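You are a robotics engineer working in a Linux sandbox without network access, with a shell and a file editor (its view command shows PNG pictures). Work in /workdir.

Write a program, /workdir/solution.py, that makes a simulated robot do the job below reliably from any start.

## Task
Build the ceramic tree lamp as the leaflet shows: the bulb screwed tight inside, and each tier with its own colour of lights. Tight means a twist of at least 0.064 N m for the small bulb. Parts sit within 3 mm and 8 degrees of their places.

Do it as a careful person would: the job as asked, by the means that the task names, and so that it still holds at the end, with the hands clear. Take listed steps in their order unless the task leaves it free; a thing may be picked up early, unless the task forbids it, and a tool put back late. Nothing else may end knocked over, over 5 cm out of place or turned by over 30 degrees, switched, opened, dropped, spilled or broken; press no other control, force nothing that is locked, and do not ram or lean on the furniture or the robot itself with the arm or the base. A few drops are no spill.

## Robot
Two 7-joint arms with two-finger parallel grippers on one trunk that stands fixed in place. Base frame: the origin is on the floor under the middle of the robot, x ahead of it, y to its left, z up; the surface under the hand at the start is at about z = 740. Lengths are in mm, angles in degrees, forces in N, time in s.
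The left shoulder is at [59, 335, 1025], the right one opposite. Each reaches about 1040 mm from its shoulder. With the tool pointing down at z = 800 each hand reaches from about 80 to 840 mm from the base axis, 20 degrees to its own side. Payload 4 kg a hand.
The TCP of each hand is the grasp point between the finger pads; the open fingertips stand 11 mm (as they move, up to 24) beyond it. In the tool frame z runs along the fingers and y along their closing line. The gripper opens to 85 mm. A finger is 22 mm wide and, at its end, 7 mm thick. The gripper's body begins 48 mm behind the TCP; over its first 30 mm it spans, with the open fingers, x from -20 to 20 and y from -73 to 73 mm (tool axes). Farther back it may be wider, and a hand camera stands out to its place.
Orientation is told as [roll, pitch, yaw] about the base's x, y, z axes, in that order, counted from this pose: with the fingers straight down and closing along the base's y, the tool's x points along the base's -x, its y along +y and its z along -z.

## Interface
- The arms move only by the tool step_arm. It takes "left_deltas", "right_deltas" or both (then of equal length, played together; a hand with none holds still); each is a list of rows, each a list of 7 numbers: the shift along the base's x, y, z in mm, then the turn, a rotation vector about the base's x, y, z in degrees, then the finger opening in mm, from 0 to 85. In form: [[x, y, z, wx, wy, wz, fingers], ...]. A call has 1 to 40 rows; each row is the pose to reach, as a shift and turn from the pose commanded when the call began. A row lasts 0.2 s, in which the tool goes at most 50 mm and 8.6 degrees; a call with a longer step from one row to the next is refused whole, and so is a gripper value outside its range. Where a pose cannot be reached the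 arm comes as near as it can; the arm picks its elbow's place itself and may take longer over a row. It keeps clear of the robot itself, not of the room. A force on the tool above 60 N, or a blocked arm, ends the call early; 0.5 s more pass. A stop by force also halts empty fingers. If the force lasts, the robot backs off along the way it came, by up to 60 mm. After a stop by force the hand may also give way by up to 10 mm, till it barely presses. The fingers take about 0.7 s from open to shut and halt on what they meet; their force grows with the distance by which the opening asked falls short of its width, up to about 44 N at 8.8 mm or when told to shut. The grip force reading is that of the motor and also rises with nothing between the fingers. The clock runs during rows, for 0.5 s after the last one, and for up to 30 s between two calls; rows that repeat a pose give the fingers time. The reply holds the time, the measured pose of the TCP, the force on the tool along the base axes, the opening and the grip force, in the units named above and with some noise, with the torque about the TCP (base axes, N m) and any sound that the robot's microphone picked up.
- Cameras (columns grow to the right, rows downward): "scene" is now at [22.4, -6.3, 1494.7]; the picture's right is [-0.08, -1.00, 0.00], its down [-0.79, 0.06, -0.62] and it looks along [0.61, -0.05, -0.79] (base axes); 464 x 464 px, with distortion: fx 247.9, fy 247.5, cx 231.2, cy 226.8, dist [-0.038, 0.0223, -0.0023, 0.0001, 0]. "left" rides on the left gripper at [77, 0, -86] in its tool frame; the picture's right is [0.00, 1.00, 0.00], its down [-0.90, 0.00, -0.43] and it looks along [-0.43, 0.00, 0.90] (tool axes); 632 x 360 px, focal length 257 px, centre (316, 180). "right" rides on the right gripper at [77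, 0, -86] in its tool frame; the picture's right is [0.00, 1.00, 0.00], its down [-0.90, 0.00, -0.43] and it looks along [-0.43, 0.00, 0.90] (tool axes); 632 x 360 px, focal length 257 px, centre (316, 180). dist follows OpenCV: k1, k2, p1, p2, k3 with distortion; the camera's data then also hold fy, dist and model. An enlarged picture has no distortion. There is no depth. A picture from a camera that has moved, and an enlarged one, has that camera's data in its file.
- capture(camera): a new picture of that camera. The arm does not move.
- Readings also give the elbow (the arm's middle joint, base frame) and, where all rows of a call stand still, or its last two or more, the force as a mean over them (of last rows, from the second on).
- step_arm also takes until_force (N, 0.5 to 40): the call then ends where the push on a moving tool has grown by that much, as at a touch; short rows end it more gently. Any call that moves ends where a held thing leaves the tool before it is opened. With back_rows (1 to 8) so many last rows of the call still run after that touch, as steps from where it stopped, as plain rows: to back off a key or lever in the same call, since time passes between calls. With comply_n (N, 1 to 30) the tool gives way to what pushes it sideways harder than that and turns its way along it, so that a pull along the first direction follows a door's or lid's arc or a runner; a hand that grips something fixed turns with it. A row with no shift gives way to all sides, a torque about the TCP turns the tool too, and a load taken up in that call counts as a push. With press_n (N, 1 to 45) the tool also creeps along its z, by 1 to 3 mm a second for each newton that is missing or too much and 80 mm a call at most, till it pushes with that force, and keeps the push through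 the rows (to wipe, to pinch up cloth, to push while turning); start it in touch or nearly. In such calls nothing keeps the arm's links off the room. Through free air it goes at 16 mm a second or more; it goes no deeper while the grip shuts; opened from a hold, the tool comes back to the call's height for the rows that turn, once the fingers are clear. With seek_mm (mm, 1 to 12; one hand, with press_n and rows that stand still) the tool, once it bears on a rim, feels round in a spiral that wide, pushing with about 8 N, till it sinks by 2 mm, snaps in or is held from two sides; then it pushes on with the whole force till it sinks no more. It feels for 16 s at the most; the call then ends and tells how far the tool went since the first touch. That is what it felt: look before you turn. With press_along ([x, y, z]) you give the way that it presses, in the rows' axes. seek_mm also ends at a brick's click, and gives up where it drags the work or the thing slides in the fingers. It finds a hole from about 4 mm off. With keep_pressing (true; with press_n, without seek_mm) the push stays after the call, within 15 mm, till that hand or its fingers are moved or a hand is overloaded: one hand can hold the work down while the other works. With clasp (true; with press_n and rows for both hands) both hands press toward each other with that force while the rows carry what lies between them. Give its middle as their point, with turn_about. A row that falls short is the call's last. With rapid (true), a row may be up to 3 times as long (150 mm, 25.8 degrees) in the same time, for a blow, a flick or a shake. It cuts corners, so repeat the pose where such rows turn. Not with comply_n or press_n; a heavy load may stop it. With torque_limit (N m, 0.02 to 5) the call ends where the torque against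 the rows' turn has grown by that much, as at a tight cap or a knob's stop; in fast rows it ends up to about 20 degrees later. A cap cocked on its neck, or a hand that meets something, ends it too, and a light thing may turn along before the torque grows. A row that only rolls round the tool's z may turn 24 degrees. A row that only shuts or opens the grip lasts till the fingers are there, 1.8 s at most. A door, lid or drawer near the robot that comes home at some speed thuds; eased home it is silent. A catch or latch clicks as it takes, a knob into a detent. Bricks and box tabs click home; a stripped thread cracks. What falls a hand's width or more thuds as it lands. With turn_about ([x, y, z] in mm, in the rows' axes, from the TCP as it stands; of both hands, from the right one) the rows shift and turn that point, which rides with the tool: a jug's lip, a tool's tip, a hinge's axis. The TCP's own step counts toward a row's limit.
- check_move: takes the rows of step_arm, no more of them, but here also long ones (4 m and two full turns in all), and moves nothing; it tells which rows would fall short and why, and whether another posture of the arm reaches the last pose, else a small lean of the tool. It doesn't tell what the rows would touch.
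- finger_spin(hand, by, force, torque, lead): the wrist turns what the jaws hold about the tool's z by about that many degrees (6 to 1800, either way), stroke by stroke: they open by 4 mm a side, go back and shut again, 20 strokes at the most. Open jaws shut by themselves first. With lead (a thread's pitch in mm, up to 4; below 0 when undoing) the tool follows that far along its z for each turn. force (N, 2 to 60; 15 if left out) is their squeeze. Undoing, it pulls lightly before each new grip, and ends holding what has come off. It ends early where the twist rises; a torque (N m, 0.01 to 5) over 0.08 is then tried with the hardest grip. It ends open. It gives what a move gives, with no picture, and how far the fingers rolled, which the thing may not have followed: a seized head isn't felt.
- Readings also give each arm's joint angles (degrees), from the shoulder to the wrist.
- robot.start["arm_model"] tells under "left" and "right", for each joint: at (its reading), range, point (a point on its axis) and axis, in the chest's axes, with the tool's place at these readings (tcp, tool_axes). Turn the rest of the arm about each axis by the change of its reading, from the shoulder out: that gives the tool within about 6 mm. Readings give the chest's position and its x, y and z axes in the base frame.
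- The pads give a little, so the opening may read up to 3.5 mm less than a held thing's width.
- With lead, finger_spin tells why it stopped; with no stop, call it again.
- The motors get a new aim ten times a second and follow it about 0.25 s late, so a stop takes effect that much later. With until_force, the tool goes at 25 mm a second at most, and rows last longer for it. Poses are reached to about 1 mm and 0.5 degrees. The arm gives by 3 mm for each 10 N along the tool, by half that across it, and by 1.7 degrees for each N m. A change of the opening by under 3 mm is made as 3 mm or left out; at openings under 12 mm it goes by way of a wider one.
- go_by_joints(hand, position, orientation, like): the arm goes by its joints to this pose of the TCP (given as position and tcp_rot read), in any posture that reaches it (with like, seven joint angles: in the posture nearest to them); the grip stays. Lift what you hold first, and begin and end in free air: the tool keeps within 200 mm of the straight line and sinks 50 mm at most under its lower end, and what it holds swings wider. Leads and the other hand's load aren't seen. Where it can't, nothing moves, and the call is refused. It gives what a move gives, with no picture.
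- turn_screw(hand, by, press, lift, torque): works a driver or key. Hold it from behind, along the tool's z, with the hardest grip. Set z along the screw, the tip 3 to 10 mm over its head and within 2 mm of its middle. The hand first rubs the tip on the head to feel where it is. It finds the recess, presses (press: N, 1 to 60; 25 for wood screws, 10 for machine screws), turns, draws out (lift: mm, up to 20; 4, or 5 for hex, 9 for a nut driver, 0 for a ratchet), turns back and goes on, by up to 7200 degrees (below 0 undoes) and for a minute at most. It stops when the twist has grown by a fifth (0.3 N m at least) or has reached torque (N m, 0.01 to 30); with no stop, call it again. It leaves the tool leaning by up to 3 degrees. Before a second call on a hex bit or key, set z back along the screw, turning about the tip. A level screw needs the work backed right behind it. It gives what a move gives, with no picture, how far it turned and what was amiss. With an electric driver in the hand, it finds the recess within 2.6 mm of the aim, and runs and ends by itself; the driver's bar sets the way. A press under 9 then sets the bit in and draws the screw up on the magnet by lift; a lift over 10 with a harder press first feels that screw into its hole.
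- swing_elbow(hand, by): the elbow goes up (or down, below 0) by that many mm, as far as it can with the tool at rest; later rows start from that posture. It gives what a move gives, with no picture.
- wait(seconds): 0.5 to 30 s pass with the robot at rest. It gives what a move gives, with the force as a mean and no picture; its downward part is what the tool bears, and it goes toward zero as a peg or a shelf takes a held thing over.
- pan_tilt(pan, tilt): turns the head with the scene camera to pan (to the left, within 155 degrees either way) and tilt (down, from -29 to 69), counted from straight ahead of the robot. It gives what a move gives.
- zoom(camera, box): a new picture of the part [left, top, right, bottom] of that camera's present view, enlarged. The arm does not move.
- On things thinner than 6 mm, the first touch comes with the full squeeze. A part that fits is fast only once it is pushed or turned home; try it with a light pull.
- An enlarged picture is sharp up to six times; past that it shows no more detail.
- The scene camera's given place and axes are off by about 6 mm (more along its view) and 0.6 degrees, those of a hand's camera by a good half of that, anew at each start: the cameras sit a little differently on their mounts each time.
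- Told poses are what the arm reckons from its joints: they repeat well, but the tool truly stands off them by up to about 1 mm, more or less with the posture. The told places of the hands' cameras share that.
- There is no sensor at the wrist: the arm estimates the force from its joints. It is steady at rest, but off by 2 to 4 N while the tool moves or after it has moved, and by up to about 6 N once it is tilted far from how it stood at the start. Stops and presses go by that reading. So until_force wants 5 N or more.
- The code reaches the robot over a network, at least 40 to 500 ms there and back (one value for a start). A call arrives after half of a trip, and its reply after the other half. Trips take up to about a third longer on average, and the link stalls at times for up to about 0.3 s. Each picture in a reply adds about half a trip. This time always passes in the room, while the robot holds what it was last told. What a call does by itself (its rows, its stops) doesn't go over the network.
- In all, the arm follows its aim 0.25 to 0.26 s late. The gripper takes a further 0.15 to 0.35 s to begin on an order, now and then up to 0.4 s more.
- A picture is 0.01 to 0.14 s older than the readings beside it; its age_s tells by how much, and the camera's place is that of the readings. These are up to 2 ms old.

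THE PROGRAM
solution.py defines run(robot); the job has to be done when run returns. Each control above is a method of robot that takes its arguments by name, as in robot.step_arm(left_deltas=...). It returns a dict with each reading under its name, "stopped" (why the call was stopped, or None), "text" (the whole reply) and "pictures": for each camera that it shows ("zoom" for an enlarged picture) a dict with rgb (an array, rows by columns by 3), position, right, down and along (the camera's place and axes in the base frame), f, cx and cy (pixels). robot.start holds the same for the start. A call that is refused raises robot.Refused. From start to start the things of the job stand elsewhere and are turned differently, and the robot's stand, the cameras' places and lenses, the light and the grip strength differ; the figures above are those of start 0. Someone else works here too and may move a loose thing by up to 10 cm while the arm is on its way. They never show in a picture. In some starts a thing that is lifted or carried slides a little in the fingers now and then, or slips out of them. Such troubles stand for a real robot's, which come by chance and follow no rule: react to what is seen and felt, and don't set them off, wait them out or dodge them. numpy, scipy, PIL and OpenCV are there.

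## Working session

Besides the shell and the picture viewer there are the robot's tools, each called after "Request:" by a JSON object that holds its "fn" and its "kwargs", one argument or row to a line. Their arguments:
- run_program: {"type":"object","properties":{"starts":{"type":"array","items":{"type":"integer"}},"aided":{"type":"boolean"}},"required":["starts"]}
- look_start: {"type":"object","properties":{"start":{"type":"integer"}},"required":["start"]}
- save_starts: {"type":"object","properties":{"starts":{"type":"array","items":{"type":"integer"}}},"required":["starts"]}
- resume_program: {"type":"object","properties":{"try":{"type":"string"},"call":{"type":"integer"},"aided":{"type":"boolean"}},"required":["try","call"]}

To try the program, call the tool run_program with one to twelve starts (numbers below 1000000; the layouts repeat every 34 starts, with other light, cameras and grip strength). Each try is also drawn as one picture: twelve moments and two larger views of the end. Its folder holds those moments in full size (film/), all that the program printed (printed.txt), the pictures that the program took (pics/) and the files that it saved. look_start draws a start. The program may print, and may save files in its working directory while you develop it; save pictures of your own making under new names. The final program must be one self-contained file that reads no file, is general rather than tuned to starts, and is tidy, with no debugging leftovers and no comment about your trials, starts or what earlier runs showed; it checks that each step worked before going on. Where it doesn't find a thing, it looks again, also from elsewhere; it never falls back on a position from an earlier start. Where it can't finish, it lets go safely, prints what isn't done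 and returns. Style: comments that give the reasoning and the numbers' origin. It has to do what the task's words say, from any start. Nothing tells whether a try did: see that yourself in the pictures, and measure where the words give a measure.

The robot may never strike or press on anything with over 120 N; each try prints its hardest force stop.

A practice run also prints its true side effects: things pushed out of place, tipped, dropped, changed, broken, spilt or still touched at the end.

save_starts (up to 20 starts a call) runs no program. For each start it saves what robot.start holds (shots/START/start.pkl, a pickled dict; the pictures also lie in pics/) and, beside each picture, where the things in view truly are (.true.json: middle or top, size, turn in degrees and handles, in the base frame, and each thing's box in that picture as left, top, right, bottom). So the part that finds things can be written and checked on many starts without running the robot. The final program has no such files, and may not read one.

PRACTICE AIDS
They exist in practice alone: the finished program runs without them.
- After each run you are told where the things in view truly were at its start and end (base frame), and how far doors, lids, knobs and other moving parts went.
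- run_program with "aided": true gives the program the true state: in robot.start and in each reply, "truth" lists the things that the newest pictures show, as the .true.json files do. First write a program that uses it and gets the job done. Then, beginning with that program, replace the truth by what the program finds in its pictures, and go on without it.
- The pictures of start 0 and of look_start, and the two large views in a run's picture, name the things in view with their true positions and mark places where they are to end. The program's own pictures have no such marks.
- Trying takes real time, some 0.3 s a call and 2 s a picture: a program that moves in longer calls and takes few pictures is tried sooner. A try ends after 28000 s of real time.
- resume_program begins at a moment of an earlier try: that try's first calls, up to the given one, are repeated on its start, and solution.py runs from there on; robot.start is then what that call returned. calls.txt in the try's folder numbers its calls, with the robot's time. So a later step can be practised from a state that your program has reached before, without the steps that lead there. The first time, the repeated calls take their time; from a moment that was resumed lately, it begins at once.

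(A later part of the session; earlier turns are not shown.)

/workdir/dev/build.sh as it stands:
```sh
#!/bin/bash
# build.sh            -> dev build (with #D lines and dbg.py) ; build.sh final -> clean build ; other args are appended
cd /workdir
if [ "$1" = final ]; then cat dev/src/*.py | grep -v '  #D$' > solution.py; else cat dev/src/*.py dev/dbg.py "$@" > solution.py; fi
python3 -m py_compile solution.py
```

```bash
cd /workdir; cat dev/src/k_build.py
```

```text
# ---------------------------------------------------------------- building the lamp

class Builder(Setter):
    def __init__(self, robot):
        super().__init__(robot)
        self.measured = False               # whether a hand has measured the base where it stands now
        self.switch = None                  # the way that the switch faces, counted from the base's x axis
        self.screwed = 0.0                  # how far the bulb has been turned
        self.tight = False

    def part(self, kind):
        return next(thing for thing in self.tree if thing.kind == kind)

    def steps_left(self):
        """The parts that are not on the lamp yet, in the leaflet's order."""
        kinds = ['base', 'bulb', *(kind for tier, colour in zip(TIERS, self.colours or LIGHTS)
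                                   for kind in (tier, *[colour] * 4)), 'tip', 'star']
        for thing in self.tree:
            kinds.remove(thing.kind)
        return kinds

    def seat_for(self, kind):
        base = self.part('base').pose
        if kind == 'bulb':                  # it stands 9 deep in the socket before its thread bites
            return Seat(upright_at([base(37 * UP)]), mouth=(9.0, SOCKET))
        if kind == 'star':                  # on the leaflet it faces the way that the switch does
            return Seat(upright_at([self.part('tip').pose((42 - STEM) * UP)], base.yaw + self.switch + 90, 2),
                        mouth=(STEM, CAP_HOLE))
        if kind in LIGHTS:
            tier = self.part(TIERS[self.colours.index(kind)])
            places = [place for place in tier.pose(tier.shape.sockets - STEM * UP)
                      if all(norm(place - thing.pose.p) > 10 for thing in self.tree)]
            return Seat(upright_at(places), mouth=(STEM - CHAMFER, HOLE))
        stack = ('base', *TIERS, 'tip')
        below = self.part(stack[stack.index(kind) - 1])
        # Each collar has 2 degrees of play, which is not to add up.  The large tier comes down over the bulb.
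        yaw = below.pose.yaw + np.clip(wrap(base.yaw - below.pose.yaw, 90), -1, 1)
        return Seat(upright_at([below.pose(below.shape.shoulder * UP)], yaw, 4), 68.0 if kind == 'large' else 26.0)

    # ---- the base and the bulb

    def move_base(self, pose):
        base, *bulb = self.tree
        base.pose = pose
        for thing in bulb:
            thing.pose = standing((*pose.p[:2], thing.pose.p[2]))

    def measure_base(self):
        """The base stays where it stands.  It may turn along as the bulb gets tight, so its switch is looked for after that."""
        if not self.tree:
            self.tree.append(self.at_hand('base')[0])
            self.loose.remove(self.tree[0])
        base = self.part('base')
        arm = self.nearest_arm(base.pose(90 * UP))
        view = self.look_at(arm, base.pose(circle(23, 46, 4)), base.skin)
        pose = fit_base(view, base.pose, 25)
        rec('base', arm, view, self, self.tree, pose and pose.p, pose and pose.yaw)  #D
        if pose is None:
            raise Trouble('the base is not where it was')
        self.move_base(pose)
        if self.tight:
            self.switch = self.find_switch(arm, base)
            say('switch', wrap(self.tree[0].pose.yaw + self.switch))  #D
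        self.measured = True

    def follow_base(self, view):
        """Till the first tier is on, the base may be moved like any loose thing."""
        built, self.tree = self.tree, []
        found = self.strangers(view, 'white', ['base'])
        self.tree = built
        if found and norm(found[0].pose.p - built[0].pose.p) > 4:
            self.move_base(found[0].pose)
            self.measured = False

    def find_switch(self, arm, base):
        """The switch is in line with one side of the boss.  The head sees the near sides, a hand the others."""
        def look(view):
            for way in list(unknown):
                side = standing(base.pose.p, base.pose.yaw + way)
                if in_sight(view.camera.p, side((62, 0, 10)), self.obstacles(base)):
                    seen = shows_switch(view, side)
                    if seen is not None:
                        unknown[:] = [way] if seen else [other for other in unknown if other != way]
                    if seen:
                        return

        unknown = [0, 90, 180, 270]
        look(self.head_look(base.surroundings))
        for skip, way in itertools.product((0, 1), list(unknown)):
            if len(unknown) > 1 and way in unknown:
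                side = standing(base.pose.p, base.pose.yaw + way)
                with contextlib.suppress(NoWay):
                    look(self.look_at(arm, side([(135, 0, 10)]), side(circle(30, 10, x=62)), skip=skip))
        if len({way % 180 for way in unknown}) != 1:
            raise Trouble('the switch on the base is not in sight')
        return unknown[0]

    def screw_tight(self):
        """Turns the bulb till the twist rises to 0.1 N m twice running: that is well over the 0.064 asked
        for, and under the 0.15 at which the base would turn along on the table.  The thread has a
        pitch of 2.7 and is about 860 degrees long.  Its end is met in short strokes, as a stop takes effect
        late; a bulb that jams much sooner is cocked, and is set anew."""
        bulb = self.part('bulb')
        place = bulb.pose((29 + fingertips(bulb.shape.width)) * UP)
        arm = self.nearest_arm(place)
        if arm.white is None:
            self.calibrate(arm)
        arm.grip = bulb.shape.width + 20
        grasp = tool_pose(place, arm.outward(place))
        self.travel(arm, grasp.shifted(STANDOFF * UP))
        if arm.step(arm.line(grasp, 4), until_force=10):
            arm.back_off()
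            raise Trouble('the fingers met something on their way to the bulb')
        arm.fingers(0.0)
        if abs(arm.opening - bulb.shape.width) > 4:
            arm.fingers(bulb.shape.width + 20)
            arm.back_off()
            self.tree.remove(bulb)
            raise Trouble('the bulb is not in its socket')
        stops = 0
        while stops < 2 and self.screwed < 1500:
            by = float(np.clip(820 - self.screwed, 12, 360)) if not stops else 12
            reply = self.link.call('finger_spin', hand=arm.side, by=by, force=15, torque=0.1, lead=2.7)
            say('  spin', arm.pose.p, arm.pose.yaw, reply['fingers rolled'], reply['stopped'])  #D
            stops = stops + 1 if 'twist' in (reply['stopped'] or '') else 0
            self.screwed += max(10, abs(reply['fingers rolled']))
        if stops < 2 or self.screwed < 650:
            self.unscrew(arm)
            raise Stuck('the bulb does not run true in its thread')
        self.tight, self.measured = True, False
        bulb.pose = bulb.pose.shifted(-7 * UP)
        arm.aim = arm.pose
        arm.fingers(bulb.shape.width + 20)
        arm.back_off()
        arm.unwind(0)

    def unscrew(self, arm):
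        """Ends with the bulb in the fingers, over its socket."""
        bulb = self.part('bulb')
        self.link.call('finger_spin', hand=arm.side, by=-min(self.screwed, 1000) - 180, force=15, lead=-2.7)
        say('  unscrew', txt(self))  #D
        self.screwed, arm.aim = 0.0, arm.pose
        arm.fingers(0.0)
        self.tree.remove(bulb)
        arm.load = Thing('bulb', arm.pose.inverse() * standing(arm.pose.p - (29 + fingertips(bulb.shape.width)) * UP))
        arm.step(arm.line(arm.aim.shifted(20 * UP), 2), until_force=5)

    # ---- the other parts

    def add(self, kind):
        """Fetches a part, unless it is in a hand already, sets it on the lamp and checks it there."""
        seat = self.seat_for(kind)
        arm = self.busy if self.busy and self.busy.load else self.fetch(kind, seat)
        goal = self.aim(arm, seat)
        (self.stir_home if kind in LIGHTS else self.feel_home)(arm, goal * arm.load.pose.inverse())
        self.tree.append(Thing(self.let_go(arm).kind, goal))
        arm.back_off()
        self.check(arm, self.tree[-1])

    def check(self, arm, thing):
        """Takes a part off the lamp's list again, and raises Trouble, unless it is seen in its place."""
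        if thing.kind == 'bulb':            # it hides the socket; its turning will show more
            mouth = self.part('base').pose * Frame(46 * UP)
            view = self.look_at(arm, [thing.pose(59 * UP)], mouth(circle(40)))
            rec('socket', arm, view, self, [thing], find_hole(view, mouth, SOCKET, 4))  #D
            if find_hole(view, mouth, SOCKET, 4) is not None:
                self.tree.remove(thing)
                raise Trouble('the bulb is not in its socket')
        else:
            (self.check_ornament if thing.shape.holes is None else self.check_tier)(arm, thing)

    def check_ornament(self, arm, thing):
        """Makes sure that a light or the star stands in its place, if need be from a second side."""
        def shows(view):
            fitted, overlap = fit_on_level(view, self.mask_for(view, thing.shape.colour, thing), thing)
            pose, fit = fit_by_edges(view, thing, np.eye(3), [(-2.4, 2.4)] * 2 + [(0, 0)] * 4)
            rec('placed', arm, view, self, [Thing(thing.kind, pose)], overlap, fit, pose.p - thing.pose.p, fitted.pose.p - thing.pose.p)  #D
            return overlap > 0.6 and norm(fitted.pose.p - thing.pose.p) < 3.5 or fit > 0.6

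        arm.rest()
        if not (shows(arm.look(thing.surroundings)) or shows(self.look_at(arm, [thing.middle], thing.surroundings, skip=1))):
            self.tree.remove(thing)
            raise Trouble(f'the {thing} is not in its place')

    def check_tier(self, arm, thing):
        """Measures a tier or the tip from above.  One that sits high or aslant counts as loose again."""
        view = self.look_at(arm, thing.pose(thing.shape.holes), thing.skin)
        pose, count = fit_by_holes([view], thing, np.eye(3), np.array([5.0, 5, 5, 3, 3, 5]))
        exact = fit_exactly(view, thing, 6)
        rec('seated', arm, view, self, [Thing(thing.kind, pose)], count, pose.p - thing.pose.p, pose.tilt, exact and exact.p - thing.pose.p, exact and wrap(exact.yaw - thing.pose.yaw, 90))  #D
        if exact is None or abs(pose.p[2] - thing.pose.p[2]) > 4 or pose.tilt > 4:
            self.tree.remove(thing)
            if count:
                self.loose.append(Thing(thing.kind, pose))
            raise Trouble(f'the {thing} does not sit in its place')
        thing.pose = standing(exact.p, exact.yaw if thing.kind in TIERS else thing.pose.yaw)

    def inspect(self):
        """A last look, for a light that has come out again."""
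        view = self.overview()
        rec('end', None, view, self, [], [str(t) for t in self.tree if t.kind in LIGHTS and self.is_gone(view, t)])  #D
        self.tree = [thing for thing in self.tree if thing.kind not in LIGHTS or not self.is_gone(view, thing)]
        if self.steps_left():
            raise Trouble('a light is missing from the lamp')

    # ---- the whole job

    def advance(self, tries):
        """Does what is due next, for which so many tries have failed."""
        if self.table is None:
            self.take_stock(aside=8 * tries * (-1) ** tries)
            say('ready', self.colours, [str(t) for t in self.loose if t.pose.tilt > 20], len(self.loose))  #D
        elif not self.measured:
            self.measure_base()
        elif 'bulb' not in self.steps_left() and not self.tight:
            self.screw_tight()
        elif self.steps_left():
            self.add(self.steps_left()[0])
        if not self.steps_left():
            self.inspect()

    def follow_fall(self, arm):
        """A part that slips out over its seat may drop right into it, and a tier may come to lean on anything."""
        lost, arm.lost = arm.lost, None
        arm.rest(2)
        arm.step(arm.line(arm.aim.shifted(40 * UP), 10))
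        pose = self.find_tier(arm, lost) if lost.kind in TIERS else lost.pose
        if pose is None:
            if norm((lost.pose.p - self.tree[0].pose.p)[:2]) < 250:
                self.hazard = self.tree[0].pose(skin_of([lathe((0, 100), (lost.pose.p[2] + 75 - TABLE, 100))], 10))
            return
        goals = self.seat_for(lost.kind).poses if lost.kind == self.steps_left()[0] else []
        goal = min(goals, key=lambda goal: norm(goal.p - pose.p) + norm(goal.R - pose.R), default=None)
        if goal and norm((goal.p - pose.p)[:2]) < 6 and (lost.kind not in TIERS or pose.p[2] < goal.p[2] + 4):
            self.tree.append(Thing(lost.kind, goal))
            self.check(arm, self.tree[-1])
        elif lost.kind in TIERS:
            self.loose.append(Thing(lost.kind, standing((*pose.p[:2], TABLE), pose.yaw) if pose.p[2] < TABLE + 3 else pose))

    def recover(self, trouble, tries):
        """A part in the hand gets a second try as it is held; then it is set down.
        After that, and after any other surprise, the whole table is looked at anew."""
        arm = self.busy
        if arm and arm.lost:
            self.follow_fall(arm)
        if arm and arm.is_tangled():
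            arm.unwind(max(thing.skin[:, 2].max() for thing in (self.tray, *self.tree)) + 130)
        if arm and arm.load:
            arm.rest()
            arm.check_grip()
            if isinstance(trouble, Stuck) and arm.load.kind == 'tip':       # its square is hard to see
                arm.load.pose = arm.load.pose * standing((0, 0, 0), 45)
            if tries % 2 and not isinstance(trouble, NoWay):
                return
            self.put_away(arm)
        if self.table is not None and not (isinstance(trouble, NoWay) and tries % 2):
            view = self.overview()
            if 0 < len(self.tree) <= 2 and not (len(self.hazard) or any(thing.aslant for thing in self.loose)):
                self.follow_base(view)
            self.survey(view)

    def build(self):
        """Goes through the steps.  The tenth trouble in a row without getting further ends the job."""
        self.clear_the_view()
        trouble, tries, furthest = None, 0, 0
        while self.steps_left():
            try:
                if trouble:
                    self.recover(trouble, tries)
                checkpoint(self)  #D
                self.advance(tries)
                trouble = None
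            except Trouble as new:
                trouble, tries = new, tries + 1
                if tries == 10:
                    raise
                print(f'Trying again: {trouble}.')
                say('TROUBLE', self.busy and (self.busy.pose.p, self.busy.opening))  #D
            done = (self.table is not None) + len(self.tree) + self.tight
            if not trouble and done > furthest:
                furthest, tries, self.failures = done, 0, []

    def retire(self):
        """Sets down what is held and takes the hand away, as far as that can be done."""
        with contextlib.suppress(Trouble):
            if self.busy and self.busy.load:
                self.put_away(self.busy)
            self.park()


def run(robot):
    begin(robot)  #D
    if RESUME: Builder.__init__ = lambda s, r: None  #D
    builder = Builder(robot)
    if RESUME: builder = resumed(robot)  #D
    try:
        builder.build()
        print('The lamp is built.')
    except Trouble as trouble:
        builder.retire()
        left = [str(Thing(kind, None)) for kind in builder.steps_left()]
        print(f'Given up: {trouble}.  Not on the lamp: {", ".join(left)}.' + ('' if builder.tight else '  The bulb is not tight.'))
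    finish(builder)  #D
```

```bash
cd /workdir; cp -r dev/src /tmp/src_before_r032; dev/build.sh; grep -c drop_hook solution.py
```

```text
0
```

Request:
{"fn": "run_program", "kwargs": {
  "starts": [398,399,400,401,402,403,404,405,406,407,408,409]
}}

```text
start 398: the program ran to its end; ended at 1255 s after 676 calls; force stops 0; side effects: none; picture: runs/032_start398/film.png
truly, at the start (base frame, mm): lamp base middle [654.0, -152.0, 763.0], turned -135.0 degrees; large tree tier middle [812.0, -26.0, 770.0], turned -125.0 degrees; red twist light middle [395.0, -105.0, 758.0], turned -12.0 degrees; red twist light middle [543.0, -181.0, 758.0], turned -77.0 degrees; red twist light middle [581.0, 69.0, 758.0], turned 49.0 degrees; red twist light middle [722.0, 194.0, 758.0], turned 95.0 degrees; medium tree tier middle [563.0, -318.0, 769.0], turned -113.0 degrees; yellow twist light middle [583.0, 10.0, 765.0], turned -135.0 degrees; yellow twist light middle [777.0, -198.0, 758.0], turned 5.0 degrees; yellow twist light middle [426.0, -338.0, 758.0], turned 30.0 degrees; yellow twist light middle [644.0, 10.0, 765.0], turned -135.0 degrees; small tree tier middle [363.0, -233.0, 768.0], turned -17.0 degrees; blue twist light middle [694.0, 160.0, 758.0], turned -35.0 degrees; blue twist light middle [633.0, 140.0, 758.0], turned -115.0 degrees; blue twist light middle [492.0, -26.0, 758.0], turned 144.0 degrees; blue twist light middle [446.0, -71.0, 758.0], turned -133.0 degrees
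truly, at the end (base frame, mm): lamp base middle [653.0, -153.0, 763.0], turned -137.0 degrees; large tree tier middle [654.0, -153.0, 804.0], turned -137.0 degrees; red twist light middle [606.0, -102.0, 801.0], turned -44.0 degrees; red twist light middle [603.0, -201.0, 801.0], turned -77.0 degrees; red twist light middle [702.0, -204.0, 801.0], turned 37.0 degrees; red twist light middle [705.0, -105.0, 801.0], turned 93.0 degrees; medium tree tier middle [653.0, -153.0, 851.0], turned -136.0 degrees; yellow twist light middle [652.0, -205.0, 849.0], turned -75.0 degrees; yellow twist light middle [655.0, -101.0, 849.0], turned 98.0 degrees; yellow twist light middle [705.0, -154.0, 849.0], turned -163.0 degrees; small tree tier middle [653.0, -154.0, 896.0], turned -46.0 degrees; blue twist light middle [679.0, -129.0, 895.0], turned -17.0 degrees; blue twist light middle [628.0, -128.0, 895.0], turned 154.0 degrees; blue twist light middle [628.0, -179.0, 895.0], turned 162.0 degrees; blue twist light middle [678.0, -179.0, 895.0], turned 86.0 degrees; tree tip middle [652.0, -154.0, 933.0], turned -46.0 degrees

start 399: the program ran to its end; ended at 881 s after 540 calls; force stops 0; side effects: none; picture: runs/032_start399/film.png
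truly, at the start (base frame, mm): lamp base middle [619.0, -117.0, 763.0], turned -37.0 degrees; large tree tier middle [757.0, 0.0, 770.0], turned -127.0 degrees; red twist light middle [415.0, -18.0, 758.0], turned -77.0 degrees; red twist light middle [678.0, 128.0, 758.0], turned 42.0 degrees; red twist light middle [648.0, 153.0, 758.0], turned 118.0 degrees; medium tree tier middle [504.0, -228.0, 769.0], turned -132.0 degrees; yellow twist light middle [496.0, 66.0, 758.0], turned 20.0 degrees; yellow twist light middle [516.0, -394.0, 758.0], turned -59.0 degrees; yellow twist light middle [631.0, 185.0, 758.0], turned 179.0 degrees; small tree tier middle [317.0, -198.0, 768.0], turned 147.0 degrees; blue twist light middle [575.0, 132.0, 758.0], turned -133.0 degrees; blue twist light middle [457.0, 18.0, 758.0], turned -63.0 degrees; blue twist light middle [578.0, 15.0, 765.0], turned -135.0 degrees; blue twist light middle [582.0, -325.0, 758.0], turned -105.0 degrees; tree tip middle [717.0, 171.0, 761.0], turned 145.0 degrees; star middle [403.0, -130.0, 774.0], turned -135.0 degrees
truly, at the end (base frame, mm): lamp base middle [618.0, -118.0, 763.0], turned -41.0 degrees; large tree tier middle [618.0, -118.0, 804.0], turned -130.0 degrees; red twist light middle [564.0, -73.0, 801.0], turned -89.0 degrees; red twist light middle [573.0, -171.0, 801.0], turned 43.0 degrees; red twist light middle [663.0, -65.0, 801.0], turned 105.0 degrees; medium tree tier middle [618.0, -117.0, 851.0], turned -41.0 degrees; yellow twist light middle [566.0, -121.0, 849.0], turned 22.0 degrees; yellow twist light middle [622.0, -169.0, 849.0], turned -90.0 degrees; small tree tier middle [618.0, -117.0, 896.0], turned 139.0 degrees; blue twist light middle [642.0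, -90.0, 895.0], turned -43.0 degrees; blue twist light middle [645.0, -141.0, 895.0], turned -79.0 degrees; blue twist light middle [591.0, -93.0, 895.0], turned -30.0 degrees; tree tip middle [618.0, -117.0, 933.0], turned 139.0 degrees; star middle [618.0, -117.0, 970.0], turned 139.0 degrees; small bulb middle [618.0, -118.0, 800.0], turned 103.0 degrees

start 400: the program ran to its end; ended at 1071 s after 607 calls; force stops 0; side effects: none; picture: runs/032_start400/film.png
truly, at the start (base frame, mm): lamp base middle [683.0, -52.0, 763.0], turned -130.0 degrees; large tree tier middle [845.0, 56.0, 770.0], turned -117.0 degrees; red twist light middle [839.0, 237.0, 758.0], turned 2.0 degrees; red twist light middle [651.0, -218.0, 758.0], turned -41.0 degrees; red twist light middle [560.0, 47.0, 765.0], turned -134.0 degrees; red twist light middle [664.0, 241.0, 758.0], turned -36.0 degrees; medium tree tier middle [573.0, -159.0, 769.0], turned -127.0 degrees; yellow twist light middle [445.0, 26.0, 758.0], turned 46.0 degrees; yellow twist light middle [538.0, 99.0, 758.0], turned 137.0 degrees; yellow twist light middle [530.0, -295.0, 758.0], turned 104.0 degrees; yellow twist light middle [890.0, 183.0, 758.0], turned 139.0 degrees; small tree tier middle [406.0, -140.0, 768.0], turned -135.0 degrees; blue twist light middle [571.0, 146.0, 758.0], turned 74.0 degrees; blue twist light middle [415.0, -20.0, 758.0], turned -1.0 degrees; blue twist light middle [725.0, 226.0, 758.0], turned -50.0 degrees; blue twist light middle [363.0, -88.0, 758.0], turned -134.0 degrees
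truly, at the end (base frame, mm): lamp base middle [683.0, -51.0, 763.0], turned -132.0 degrees; large tree tier middle [682.0, -50.0, 804.0], turned -132.0 degrees; red twist light middle [729.0, 2.0, 801.0], turned -29.0 degrees; red twist light middle [735.0, -96.0, 801.0], turned -180.0 degrees; red twist light middle [630.0, -4.0, 801.0], turned -37.0 degrees; medium tree tier middle [682.0, -50.0, 851.0], turned -132.0 degrees; yellow twist light middle [685.0, -102.0, 849.0], turned 91.0 degrees; yellow twist light middle [630.0, -53.0, 849.0], turned 165.0 degrees; yellow twist light middle [679.0, 2.0, 849.0], turned 45.0 degrees; small tree tier middle [682.0, -50.0, 896.0], turned -131.0 degrees; blue twist light middle [658.0, -77.0, 895.0], turned 73.0 degrees; blue twist light middle [655.0, -26.0, 895.0], turned 89.0 degrees; blue twist light middle [705.0, -23.0, 895.0], turned -62.0 degrees; tree tip middle [681.0, -50.0, 933.0], turned -131.0 degrees; star middle [681.0, -50.0, 970.0], turned -131.0 degrees; small bulb middle [683.0, -51.0, 800.0], turned -7.0 degrees

start 401: the program ran to its end; ended at 887 s after 505 calls; force stops 0; side effects: none; picture: runs/032_start401/film.png
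truly, at the start (base frame, mm): lamp base middle [520.0, 255.0, 763.0], turned -90.0 degrees; large tree tier middle [555.0, 433.0, 770.0], turned -69.0 degrees; red twist light middle [315.0, 404.0, 758.0], turned -76.0 degrees; red twist light middle [543.0, 166.0, 758.0], turned -94.0 degrees; red twist light middle [322.0, 501.0, 758.0], turned -3.0 degrees; red twist light middle [341.0, 545.0, 758.0], turned -156.0 degrees; medium tree tier middle [539.0, 68.0, 769.0], turned -96.0 degrees; yellow twist light middle [321.0, 470.0, 758.0], turned -158.0 degrees; yellow twist light middle [305.0, 138.0, 758.0], turned 103.0 degrees; yellow twist light middle [494.0, -52.0, 758.0], turned -10.0 degrees; yellow twist light middle [440.0, 563.0, 758.0], turned -28.0 degrees; small tree tier middle [395.0, -7.0, 768.0], turned -83.0 degrees; blue twist light middle [303.0, 313.0, 758.0], turned -56.0 degrees; blue twist light middle [625.0, 265.0, 758.0], turned 92.0 degrees; blue twist light middle [448.0, 118.0, 758.0], turned 6.0 degrees; blue twist light middle [314.0, 195.0, 758.0], turned 164.0 degrees
truly, at the end (base frame, mm): lamp base middle [519.0, 255.0, 763.0], turned -92.0 degrees; large tree tier middle [519.0, 255.0, 804.0], turned -92.0 degrees; red twist light middle [449.0, 258.0, 801.0], turned -76.0 degrees; red twist light middle [516.0, 185.0, 801.0], turned -94.0 degrees; red twist light middle [522.0, 325.0, 801.0], turned -2.0 degrees; red twist light middle [589.0, 252.0, 801.0], turned -174.0 degrees; medium tree tier middle [519.0, 255.0, 851.0], turned -92.0 degrees; yellow twist light middle [558.0, 290.0, 849.0], turned -146.0 degrees; yellow twist light middle [482.0, 219.0, 849.0], turned -12.0 degrees; small tree tier middle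 [520.0, 255.0, 896.0], turned -92.0 degrees; blue twist light middle [521.0, 291.0, 895.0], turned 34.0 degrees; blue twist light middle [484.0, 257.0, 895.0], turned 61.0 degrees; blue twist light middle [556.0, 254.0, 895.0], turned 20.0 degrees; blue twist light middle [519.0, 220.0, 895.0], turned 72.0 degrees; tree tip middle [520.0, 256.0, 933.0], turned -92.0 degrees; star middle [520.0, 256.0, 970.0], turned -92.0 degrees

start 402: the program ran to its end; ended at 1359 s after 662 calls; force stops 0; side effects: none; picture: runs/032_start402/film.png
truly, at the start (base frame, mm): lamp base middle [668.0, -83.0, 763.0], turned -137.0 degrees; large tree tier middle [808.0, 23.0, 770.0], turned -130.0 degrees; red twist light middle [740.0, 244.0, 758.0], turned 105.0 degrees; red twist light middle [386.0, -163.0, 758.0], turned -101.0 degrees; red twist light middle [427.0, -17.0, 758.0], turned -66.0 degrees; red twist light middle [749.0, -148.0, 758.0], turned 179.0 degrees; medium tree tier middle [534.0, -202.0, 769.0], turned -133.0 degrees; yellow twist light middle [676.0, 207.0, 758.0], turned -78.0 degrees; yellow twist light middle [773.0, 225.0, 758.0], turned 30.0 degrees; small tree tier middle [419.0, -266.0, 768.0], turned 44.0 degrees; blue twist light middle [503.0, 60.0, 758.0], turned -59.0 degrees; blue twist light middle [620.0, -1.0, 758.0], turned 32.0 degrees; blue twist light middle [680.0, -195.0, 758.0], turned -144.0 degrees; blue twist light middle [708.0, -176.0, 758.0], turned 160.0 degrees; tree tip middle [744.0, 172.0, 761.0], turned -141.0 degrees; star middle [438.0, -95.0, 774.0], turned -135.0 degrees
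truly, at the end (base frame, mm): lamp base middle [668.0, -78.0, 763.0], turned -152.0 degrees; large tree tier middle [667.0, -78.0, 804.0], turned -152.0 degrees; red twist light middle [729.0, -46.0, 801.0], turned -147.0 degrees; red twist light middle [635.0, -16.0, 801.0], turned -67.0 degrees; red twist light middle [700.0, -140.0, 801.0], turned 164.0 degrees; medium tree tier middle [667.0, -78.0, 851.0], turned -152.0 degrees; yellow twist light middle [683.0, -29.0, 849.0], turned -33.0 degrees; yellow twist light middle [717.0, -94.0, 849.0], turned -15.0 degrees; small tree tier middle [667.0, -79.0, 896.0], turned 28.0 degrees; blue twist light middle [684.0, -110.0, 895.0], turned -74.0 degrees; blue twist light middle [699.0, -62.0, 895.0], turned 34.0 degrees; blue twist light middle [635.0, -95.0, 895.0], turned -176.0 degrees; blue twist light middle [650.0, -47.0, 895.0], turned 10.0 degrees; tree tip middle [667.0, -79.0, 933.0], turned -152.0 degrees; star middle [667.0, -79.0, 970.0], turned 117.0 degrees; small bulb middle [668.0, -78.0, 800.0], turned -104.0 degrees

start 403: the program ran to its end; ended at 1060 s after 562 calls; force stops 0; side effects: none; picture: runs/032_start403/film.png
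truly, at the start (base frame, mm): lamp base middle [554.0, -166.0, 763.0], turned -128.0 degrees; large tree tier middle [739.0, -40.0, 770.0], turned 56.0 degrees; red twist light middle [632.0, 175.0, 758.0], turned -87.0 degrees; red twist light middle [664.0, 157.0, 758.0], turned -118.0 degrees; medium tree tier middle [487.0, -340.0, 769.0], turned 50.0 degrees; yellow twist light middle [364.0, -82.0, 758.0], turned 11.0 degrees; yellow twist light middle [831.0, 31.0, 758.0], turned -22.0 degrees; yellow twist light middle [422.0, -3.0, 758.0], turned -84.0 degrees; yellow twist light middle [605.0, 132.0, 758.0], turned -19.0 degrees; small tree tier middle [309.0, -307.0, 768.0], turned -101.0 degrees; blue twist light middle [535.0, 106.0, 758.0], turned 141.0 degrees; blue twist light middle [421.0, -81.0, 765.0], turned -135.0 degrees; blue twist light middle [460.0, 18.0, 758.0], turned 50.0 degrees; blue twist light middle [619.0, -93.0, 758.0], turned 40.0 degrees; tree tip middle [689.0, 102.0, 761.0], turned -135.0 degrees; star middle [368.0, -165.0, 774.0], turned -135.0 degrees
truly, at the end (base frame, mm): lamp base middle [556.0, -166.0, 763.0], turned -142.0 degrees; large tree tier middle [556.0, -166.0, 804.0], turned 38.0 degrees; red twist light middle [512.0, -111.0, 801.0], turned -102.0 degrees; red twist light middle [501.0, -209.0, 801.0], turned 122.0 degrees; red twist light middle [599.0, -221.0, 801.0], turned -163.0 degrees; medium tree tier middle [556.0, -166.0, 851.0], turned 38.0 degrees; yellow twist light middle [608.0, -173.0, 849.0], turned -76.0 degrees; yellow twist light middle [505.0, -159.0, 849.0], turned -144.0 degrees; yellow twist light middle [550.0, -218.0, 849.0], turned 10.0 degrees; small tree tier middle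 [557.0, -166.0, 896.0], turned -142.0 degrees; blue twist light middle [529.0, -188.0, 895.0], turned -175.0 degrees; blue twist light middle [585.0, -144.0, 895.0], turned -134.0 degrees; blue twist light middle [579.0, -194.0, 895.0], turned 55.0 degrees; blue twist light middle [535.0, -137.0, 895.0], turned 111.0 degrees; tree tip middle [557.0, -167.0, 933.0], turned -142.0 degrees; star middle [557.0, -167.0, 970.0], turned -142.0 degrees

start 404: the program ran to its end; ended at 963 s after 514 calls; force stops 0; side effects: none; picture: runs/032_start404/film.png
truly, at the start (base frame, mm): lamp base middle [604.0, -210.0, 763.0], turned -135.0 degrees; large tree tier middle [743.0, -87.0, 770.0], turned 63.0 degrees; red twist light middle [676.0, 41.0, 758.0], turned -36.0 degrees; red twist light middle [433.0, -73.0, 758.0], turned 179.0 degrees; red twist light middle [621.0, -323.0, 758.0], turned 76.0 degrees; medium tree tier middle [484.0, -381.0, 769.0], turned 180.0 degrees; yellow twist light middle [544.0, 46.0, 758.0], turned 34.0 degrees; yellow twist light middle [477.0, -230.0, 758.0], turned -167.0 degrees; yellow twist light middle [393.0, -306.0, 758.0], turned 136.0 degrees; yellow twist light middle [446.0, -255.0, 758.0], turned 15.0 degrees; small tree tier middle [313.0, -331.0, 768.0], turned -135.0 degrees; blue twist light middle [485.0, -13.0, 758.0], turned -14.0 degrees; blue twist light middle [517.0, 14.0, 758.0], turned -136.0 degrees; tree tip middle [631.0, 80.0, 761.0], turned 137.0 degrees; star middle [368.0, -236.0, 774.0], turned -135.0 degrees; small bulb middle [680.0, 110.0, 751.0], turned -35.0 degrees
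truly, at the end (base frame, mm): lamp base middle [603.0, -210.0, 763.0], turned -154.0 degrees; large tree tier middle [604.0, -210.0, 804.0], turned 27.0 degrees; red twist light middle [636.0, -272.0, 801.0], turned 11.0 degrees; red twist light middle [572.0, -148.0, 801.0], turned -170.0 degrees; red twist light middle [542.0, -241.0, 801.0], turned -164.0 degrees; red twist light middle [666.0, -178.0, 801.0], turned 63.0 degrees; medium tree tier middle [604.0, -209.0, 851.0], turned -153.0 degrees; yellow twist light middle [653.0, -225.0, 849.0], turned 18.0 degrees; yellow twist light middle [588.0, -258.0, 849.0], turned 118.0 degrees; yellow twist light middle [555.0, -193.0, 849.0], turned 30.0 degrees; small tree tier middle [604.0, -210.0, 896.0], turned -153.0 degrees; blue twist light middle [572.0, -226.0, 895.0], turned 15.0 degrees; blue twist light middle [636.0, -193.0, 895.0], turned -92.0 degrees; tree tip middle [604.0, -210.0, 933.0], turned 117.0 degrees; star middle [603.0, -211.0, 970.0], turned -154.0 degrees; small bulb middle [603.0, -210.0, 800.0], turned -139.0 degrees

start 405: the program ran to its end; ended at 1040 s after 532 calls; force stops 0; side effects: none; picture: runs/032_start405/film.png
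truly, at the start (base frame, mm): lamp base middle [654.0, -223.0, 763.0], turned -135.0 degrees; large tree tier middle [849.0, -96.0, 770.0], turned -142.0 degrees; red twist light middle [488.0, -103.0, 758.0], turned -108.0 degrees; red twist light middle [696.0, -107.0, 758.0], turned -26.0 degrees; red twist light middle [753.0, -255.0, 758.0], turned -43.0 degrees; red twist light middle [801.0, 31.0, 758.0], turned -115.0 degrees; medium tree tier middle [532.0, -339.0, 769.0], turned 49.0 degrees; yellow twist light middle [813.0, -231.0, 758.0], turned -132.0 degrees; yellow twist light middle [416.0, -329.0, 758.0], turned 40.0 degrees; yellow twist light middle [759.0, -28.0, 758.0], turned 132.0 degrees; yellow twist light middle [591.0, 12.0, 758.0], turned -132.0 degrees; small tree tier middle [351.0, -279.0, 768.0], turned 143.0 degrees; blue twist light middle [464.0, -123.0, 758.0], turned 11.0 degrees; blue twist light middle [729.0, -312.0, 758.0], turned 117.0 degrees; blue twist light middle [511.0, -71.0, 758.0], turned -150.0 degrees; blue twist light middle [627.0, -425.0, 758.0], turned -74.0 degrees
truly, at the end (base frame, mm): lamp base middle [653.0, -223.0, 763.0], turned -143.0 degrees; large tree tier middle [653.0, -223.0, 804.0], turned -143.0 degrees; red twist light middle [597.0, -264.0, 801.0], turned -153.0 degrees; red twist light middle [695.0, -279.0, 801.0], turned -72.0 degrees; red twist light middle [611.0, -166.0, 801.0], turned -131.0 degrees; medium tree tier middle [653.0, -223.0, 851.0], turned 36.0 degrees; yellow twist light middle [705.0, -231.0, 849.0], turned 24.0 degrees; yellow twist light middle [661.0, -171.0, 849.0], turned -18.0 degrees; yellow twist light middle [646.0, -274.0, 849.0], turned 149.0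 degrees; small tree tier middle [653.0, -223.0, 896.0], turned 127.0 degrees; blue twist light middle [675.0, -251.0, 895.0], turned 11.0 degrees; blue twist light middle [631.0, -194.0, 895.0], turned 101.0 degrees; blue twist light middle [682.0, -201.0, 895.0], turned -90.0 degrees; blue twist light middle [624.0, -244.0, 895.0], turned -29.0 degrees; tree tip middle [652.0, -223.0, 933.0], turned -143.0 degrees; star middle [652.0, -223.0, 970.0], turned -143.0 degrees

start 406: the program ran to its end; ended at 1041 s after 549 calls; force stops 0; side effects: none; picture: runs/032_start406/film.png
truly, at the start (base frame, mm): lamp base middle [683.0, -189.0, 763.0], turned -140.0 degrees; large tree tier middle [844.0, -92.0, 770.0], turned -129.0 degrees; red twist light middle [667.0, 95.0, 758.0], turned 27.0 degrees; red twist light middle [516.0, -74.0, 758.0], turned 59.0 degrees; red twist light middle [487.0, -95.0, 758.0], turned -91.0 degrees; red twist light middle [929.0, 3.0, 758.0], turned 110.0 degrees; medium tree tier middle [573.0, -301.0, 769.0], turned -127.0 degrees; yellow twist light middle [751.0, 107.0, 758.0], turned 62.0 degrees; yellow twist light middle [532.0, -46.0, 758.0], turned -65.0 degrees; yellow twist light middle [426.0, -346.0, 758.0], turned -15.0 degrees; yellow twist light middle [595.0, 24.0, 758.0], turned 137.0 degrees; small tree tier middle [366.0, -291.0, 768.0], turned -142.0 degrees; blue twist light middle [588.0, -56.0, 765.0], turned -135.0 degrees; blue twist light middle [515.0, -382.0, 758.0], turned -6.0 degrees; blue twist light middle [639.0, 52.0, 758.0], turned 168.0 degrees; blue twist light middle [471.0, -334.0, 758.0], turned -85.0 degrees
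truly, at the end (base frame, mm): lamp base middle [683.0, -185.0, 763.0], turned -145.0 degrees; large tree tier middle [683.0, -186.0, 804.0], turned 126.0 degrees; red twist light middle [740.0, -145.0, 801.0], turned 43.0 degrees; red twist light middle [643.0, -129.0, 801.0], turned 61.0 degrees; red twist light middle [724.0, -243.0, 801.0], turned -89.0 degrees; red twist light middle [626.0, -226.0, 801.0], turned 145.0 degrees; medium tree tier middle [683.0, -186.0, 851.0], turned -145.0 degrees; yellow twist light middle [734.0, -195.0, 849.0], turned 15.0 degrees; yellow twist light middle [692.0, -135.0, 849.0], turned -140.0 degrees; yellow twist light middle [633.0, -177.0, 849.0], turned -32.0 degrees; yellow twist light middle [674.0, -237.0, 849.0], turned -148.0 degrees; small tree tier middle [684.0, -186.0, 896.0], turned -145.0 degrees; blue twist light middle [714.0, -165.0, 895.0], turned -134.0 degrees; blue twist light middle [655.0, -207.0, 895.0], turned 23.0 degrees; blue twist light middle [664.0, -157.0, 895.0], turned -27.0 degrees; blue twist light middle [705.0, -215.0, 895.0], turned -143.0 degrees

start 407: the program ran to its end; ended at 1162 s after 646 calls; force stops 0; side effects: none; picture: runs/032_start407/film.png
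truly, at the start (base frame, mm): lamp base middle [669.0, -80.0, 763.0], turned 65.0 degrees; large tree tier middle [789.0, 71.0, 770.0], turned -55.0 degrees; red twist light middle [676.0, 294.0, 758.0], turned 9.0 degrees; red twist light middle [650.0, 224.0, 758.0], turned -111.0 degrees; red twist light middle [496.0, -104.0, 758.0], turned 143.0 degrees; medium tree tier middle [514.0, -226.0, 769.0], turned -137.0 degrees; yellow twist light middle [591.0, 237.0, 758.0], turned -29.0 degrees; yellow twist light middle [340.0, -25.0, 758.0], turned -173.0 degrees; yellow twist light middle [397.0, -233.0, 758.0], turned -38.0 degrees; yellow twist light middle [624.0, 54.0, 758.0], turned -169.0 degrees; small tree tier middle [326.0, -180.0, 768.0], turned -38.0 degrees; blue twist light middle [679.0, 180.0, 758.0], turned 17.0 degrees; blue twist light middle [462.0, 87.0, 758.0], turned 30.0 degrees; blue twist light middle [708.0, 272.0, 758.0], turned 16.0 degrees; blue twist light middle [309.0, -72.0, 758.0], turned 28.0 degrees; tree tip middle [729.0, 213.0, 761.0], turned -127.0 degrees
truly, at the end (base frame, mm): lamp base middle [668.0, -81.0, 763.0], turned 57.0 degrees; large tree tier middle [667.0, -81.0, 804.0], turned -33.0 degrees; red twist light middle [725.0, -120.0, 801.0], turned 112.0 degrees; red twist light middle [706.0, -23.0, 801.0], turned -35.0 degrees; red twist light middle [609.0, -42.0, 801.0], turned 148.0 degrees; medium tree tier middle [666.0, -81.0, 851.0], turned -123.0 degrees; yellow twist light middle [717.0, -70.0, 849.0], turned -58.0 degrees; yellow twist light middle [677.0, -131.0, 849.0], turned -174.0 degrees; yellow twist light middle [615.0, -91.0, 849.0], turned 162.0 degrees; small tree tier middle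 [666.0, -80.0, 896.0], turned -33.0 degrees; blue twist light middle [696.0, -100.0, 895.0], turned -58.0 degrees; blue twist light middle [646.0, -110.0, 895.0], turned 136.0 degrees; blue twist light middle [685.0, -50.0, 895.0], turned 30.0 degrees; tree tip middle [665.0, -80.0, 933.0], turned -123.0 degrees; star middle [665.0, -80.0, 970.0], turned -124.0 degrees; small bulb middle [668.0, -81.0, 800.0], turned -38.0 degrees

start 408: the program ran to its end; ended at 1074 s after 591 calls; force stops 0; side effects: none; picture: runs/032_start408/film.png
truly, at the start (base frame, mm): lamp base middle [698.0, -122.0, 763.0], turned -134.0 degrees; large tree tier middle [857.0, 6.0, 770.0], turned 5.0 degrees; red twist light middle [422.0, -84.0, 758.0], turned 122.0 degrees; red twist light middle [637.0, -239.0, 758.0], turned -33.0 degrees; red twist light middle [756.0, 132.0, 758.0], turned -130.0 degrees; red twist light middle [805.0, 167.0, 758.0], turned 35.0 degrees; medium tree tier middle [573.0, -322.0, 769.0], turned 138.0 degrees; yellow twist light middle [783.0, -202.0, 758.0], turned -106.0 degrees; yellow twist light middle [704.0, -246.0, 758.0], turned -66.0 degrees; yellow twist light middle [366.0, -132.0, 758.0], turned 110.0 degrees; yellow twist light middle [513.0, -232.0, 758.0], turned 171.0 degrees; small tree tier middle [385.0, -220.0, 768.0], turned 39.0 degrees; blue twist light middle [588.0, 15.0, 765.0], turned -135.0 degrees; blue twist light middle [450.0, -327.0, 758.0], turned -145.0 degrees; blue twist light middle [611.0, -174.0, 758.0], turned -149.0 degrees; blue twist light middle [568.0, -184.0, 758.0], turned -42.0 degrees
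truly, at the end (base frame, mm): lamp base middle [698.0, -120.0, 763.0], turned -147.0 degrees; large tree tier middle [698.0, -120.0, 804.0], turned -57.0 degrees; red twist light middle [735.0, -179.0, 801.0], turned 106.0 degrees; red twist light middle [639.0, -157.0, 801.0], turned -33.0 degrees; red twist light middle [660.0, -61.0, 801.0], turned -146.0 degrees; red twist light middle [757.0, -82.0, 801.0], turned 36.0 degrees; medium tree tier middle [698.0, -119.0, 851.0], turned 123.0 degrees; yellow twist light middle [748.0, -130.0, 849.0], turned -106.0 degrees; yellow twist light middle [709.0, -68.0, 849.0], turned -36.0 degrees; yellow twist light middle [686.0, -169.0, 849.0], turned 152.0 degrees; yellow twist light middle [647.0, -107.0, 849.0], turned 138.0 degrees; small tree tier middle [697.0, -119.0, 896.0], turned 124.0 degrees; blue twist light middle [717.0, -148.0, 895.0], turned 136.0 degrees; blue twist light middle [727.0, -98.0, 895.0], turned -120.0 degrees; blue twist light middle [668.0, -138.0, 895.0], turned -41.0 degrees; tree tip middle [697.0, -118.0, 933.0], turned -146.0 degrees

start 409: the program ran to its end; ended at 948 s after 562 calls; force stops 0; side effects: none; picture: runs/032_start409/film.png
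truly, at the start (base frame, mm): lamp base middle [721.0, -227.0, 763.0], turned -39.0 degrees; large tree tier middle [865.0, -80.0, 770.0], turned 42.0 degrees; red twist light middle [694.0, 72.0, 758.0], turned -16.0 degrees; red twist light middle [508.0, -63.0, 758.0], turned 168.0 degrees; red twist light middle [455.0, -136.0, 758.0], turned -176.0 degrees; red twist light middle [627.0, -176.0, 758.0], turned -147.0 degrees; medium tree tier middle [556.0, -350.0, 769.0], turned 148.0 degrees; yellow twist light middle [546.0, -18.0, 758.0], turned 104.0 degrees; yellow twist light middle [392.0, -179.0, 758.0], turned -74.0 degrees; yellow twist light middle [585.0, -8.0, 758.0], turned -23.0 degrees; yellow twist light middle [616.0, -258.0, 758.0], turned 114.0 degrees; small tree tier middle [358.0, -308.0, 768.0], turned -134.0 degrees; blue twist light middle [689.0, 124.0, 758.0], turned 21.0 degrees; blue twist light middle [331.0, -238.0, 758.0], turned 65.0 degrees; blue twist light middle [754.0, 106.0, 758.0], turned -158.0 degrees; blue twist light middle [494.0, -430.0, 758.0], turned 144.0 degrees
truly, at the end (base frame, mm): lamp base middle [721.0, -228.0, 763.0], turned -43.0 degrees; large tree tier middle [721.0, -228.0, 804.0], turned 48.0 degrees; red twist light middle [768.0, -176.0, 801.0], turned 0.0 degrees; red twist light middle [674.0, -280.0, 801.0], turned -165.0 degrees; red twist light middle [773.0, -274.0, 801.0], turned -158.0 degrees; red twist light middle [669.0, -181.0, 801.0], turned -178.0 degrees; medium tree tier middle [720.0, -228.0, 851.0], turned 138.0 degrees; yellow twist light middle [669.0, -231.0, 849.0], turned 74.0 degrees; yellow twist light middle [723.0, -279.0, 849.0], turned -162.0 degrees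; yellow twist light middle [772.0, -225.0, 849.0], turned 26.0 degrees; yellow twist light middle [717.0, -176.0, 849.0], turned 58.0 degrees; small tree tier middle [720.0, -227.0, 896.0], turned -42.0 degrees; blue twist light middle [744.0, -200.0, 895.0], turned 52.0 degrees; blue twist light middle [693.0, -203.0, 895.0], turned -180.0 degrees; blue twist light middle [746.0, -252.0, 895.0], turned 158.0 degrees; tree tip middle [719.0, -227.0, 933.0], turned -132.0 degrees
```

```bash
cd /workdir; for s in 398 399 400 401 402 403 404 405 406 407 408 409; do echo "== $s"; grep -h -e Trying -e Given -e built -e "make room" -e stopover -e "pull out" -e switch -e HEARD runs/032_start$s/log.txt | cut -c1-150| uniq -c; done
```

```text
== 398
      1    86 make room blue light [521.8 -111.1 747.0] 88.90
      1   150 stopover; direct None
      1 Trying again: the bulb is not where it was.
      1   196 stopover; direct None
      1   477 switch 133.19
      1   604 stopover; direct 7.13
      1 Trying again: something has been moved near the small tier.
      1   942    HEARD heard: thud
      1 Trying again: the blue light has slipped out.
      1  1026 stopover; direct 6.84
      1 The lamp is built.
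== 399
      1   290 switch -131.28
      1 Trying again: the medium tier has slipped out.
      1 Trying again: the medium tier is not where it was.
      1 The lamp is built.
== 400
      1   122 stopover; direct None
      1   397 switch 138.26
      1 Trying again: something has been moved near the yellow light.
      1 Trying again: the yellow light is not where it was.
      1 The lamp is built.
== 401
      1    86 stopover; direct None
      1   344 switch 178.04
      1 The lamp is built.
== 402
      1   135 make room large tier [769.9 42.1 740.0] 20.14
      1   173 stopover; direct None
      1   487 switch 27.76
      1   861 stopover; direct None
      1 Trying again: the small tier has slipped out.
      1  1178 stopover; direct None
      1 The lamp is built.
== 403
      1   311 switch 127.92
      1   678 stopover; direct 8.94
      1 Trying again: something has been moved near the yellow light.
      1   712 stopover; direct 9.81
      1 The lamp is built.
== 404
      1    92 stopover; direct 16.36
      1   384 switch 116.35
      1 The lamp is built.
== 405
      1    86 stopover; direct 18.54
      1   374 switch 126.78
      1 Trying again: the yellow light is not where it was.
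      1 The lamp is built.
== 406
      1   307 switch 125.29
      1   652 stopover; direct None
      1 The lamp is built.
== 407
      1   122 stopover; direct 13.11
      1   398 switch -33.69
      1   543 stopover; direct 7.75
      1   738 stopover; direct None
      1   916 stopover; direct 9.52
      1  1000 stopover; direct 9.52
      1 The lamp is built.
== 408
      1    86 stopover; direct 16.80
      1   355 switch 122.63
      1   528 stopover; direct 6.83
      1   908 stopover; direct 15.20
      1 The lamp is built.
== 409
      1   284 switch 47.16
      1   686 stopover; direct None
      1   805 stopover; direct None
      1 The lamp is built.
```

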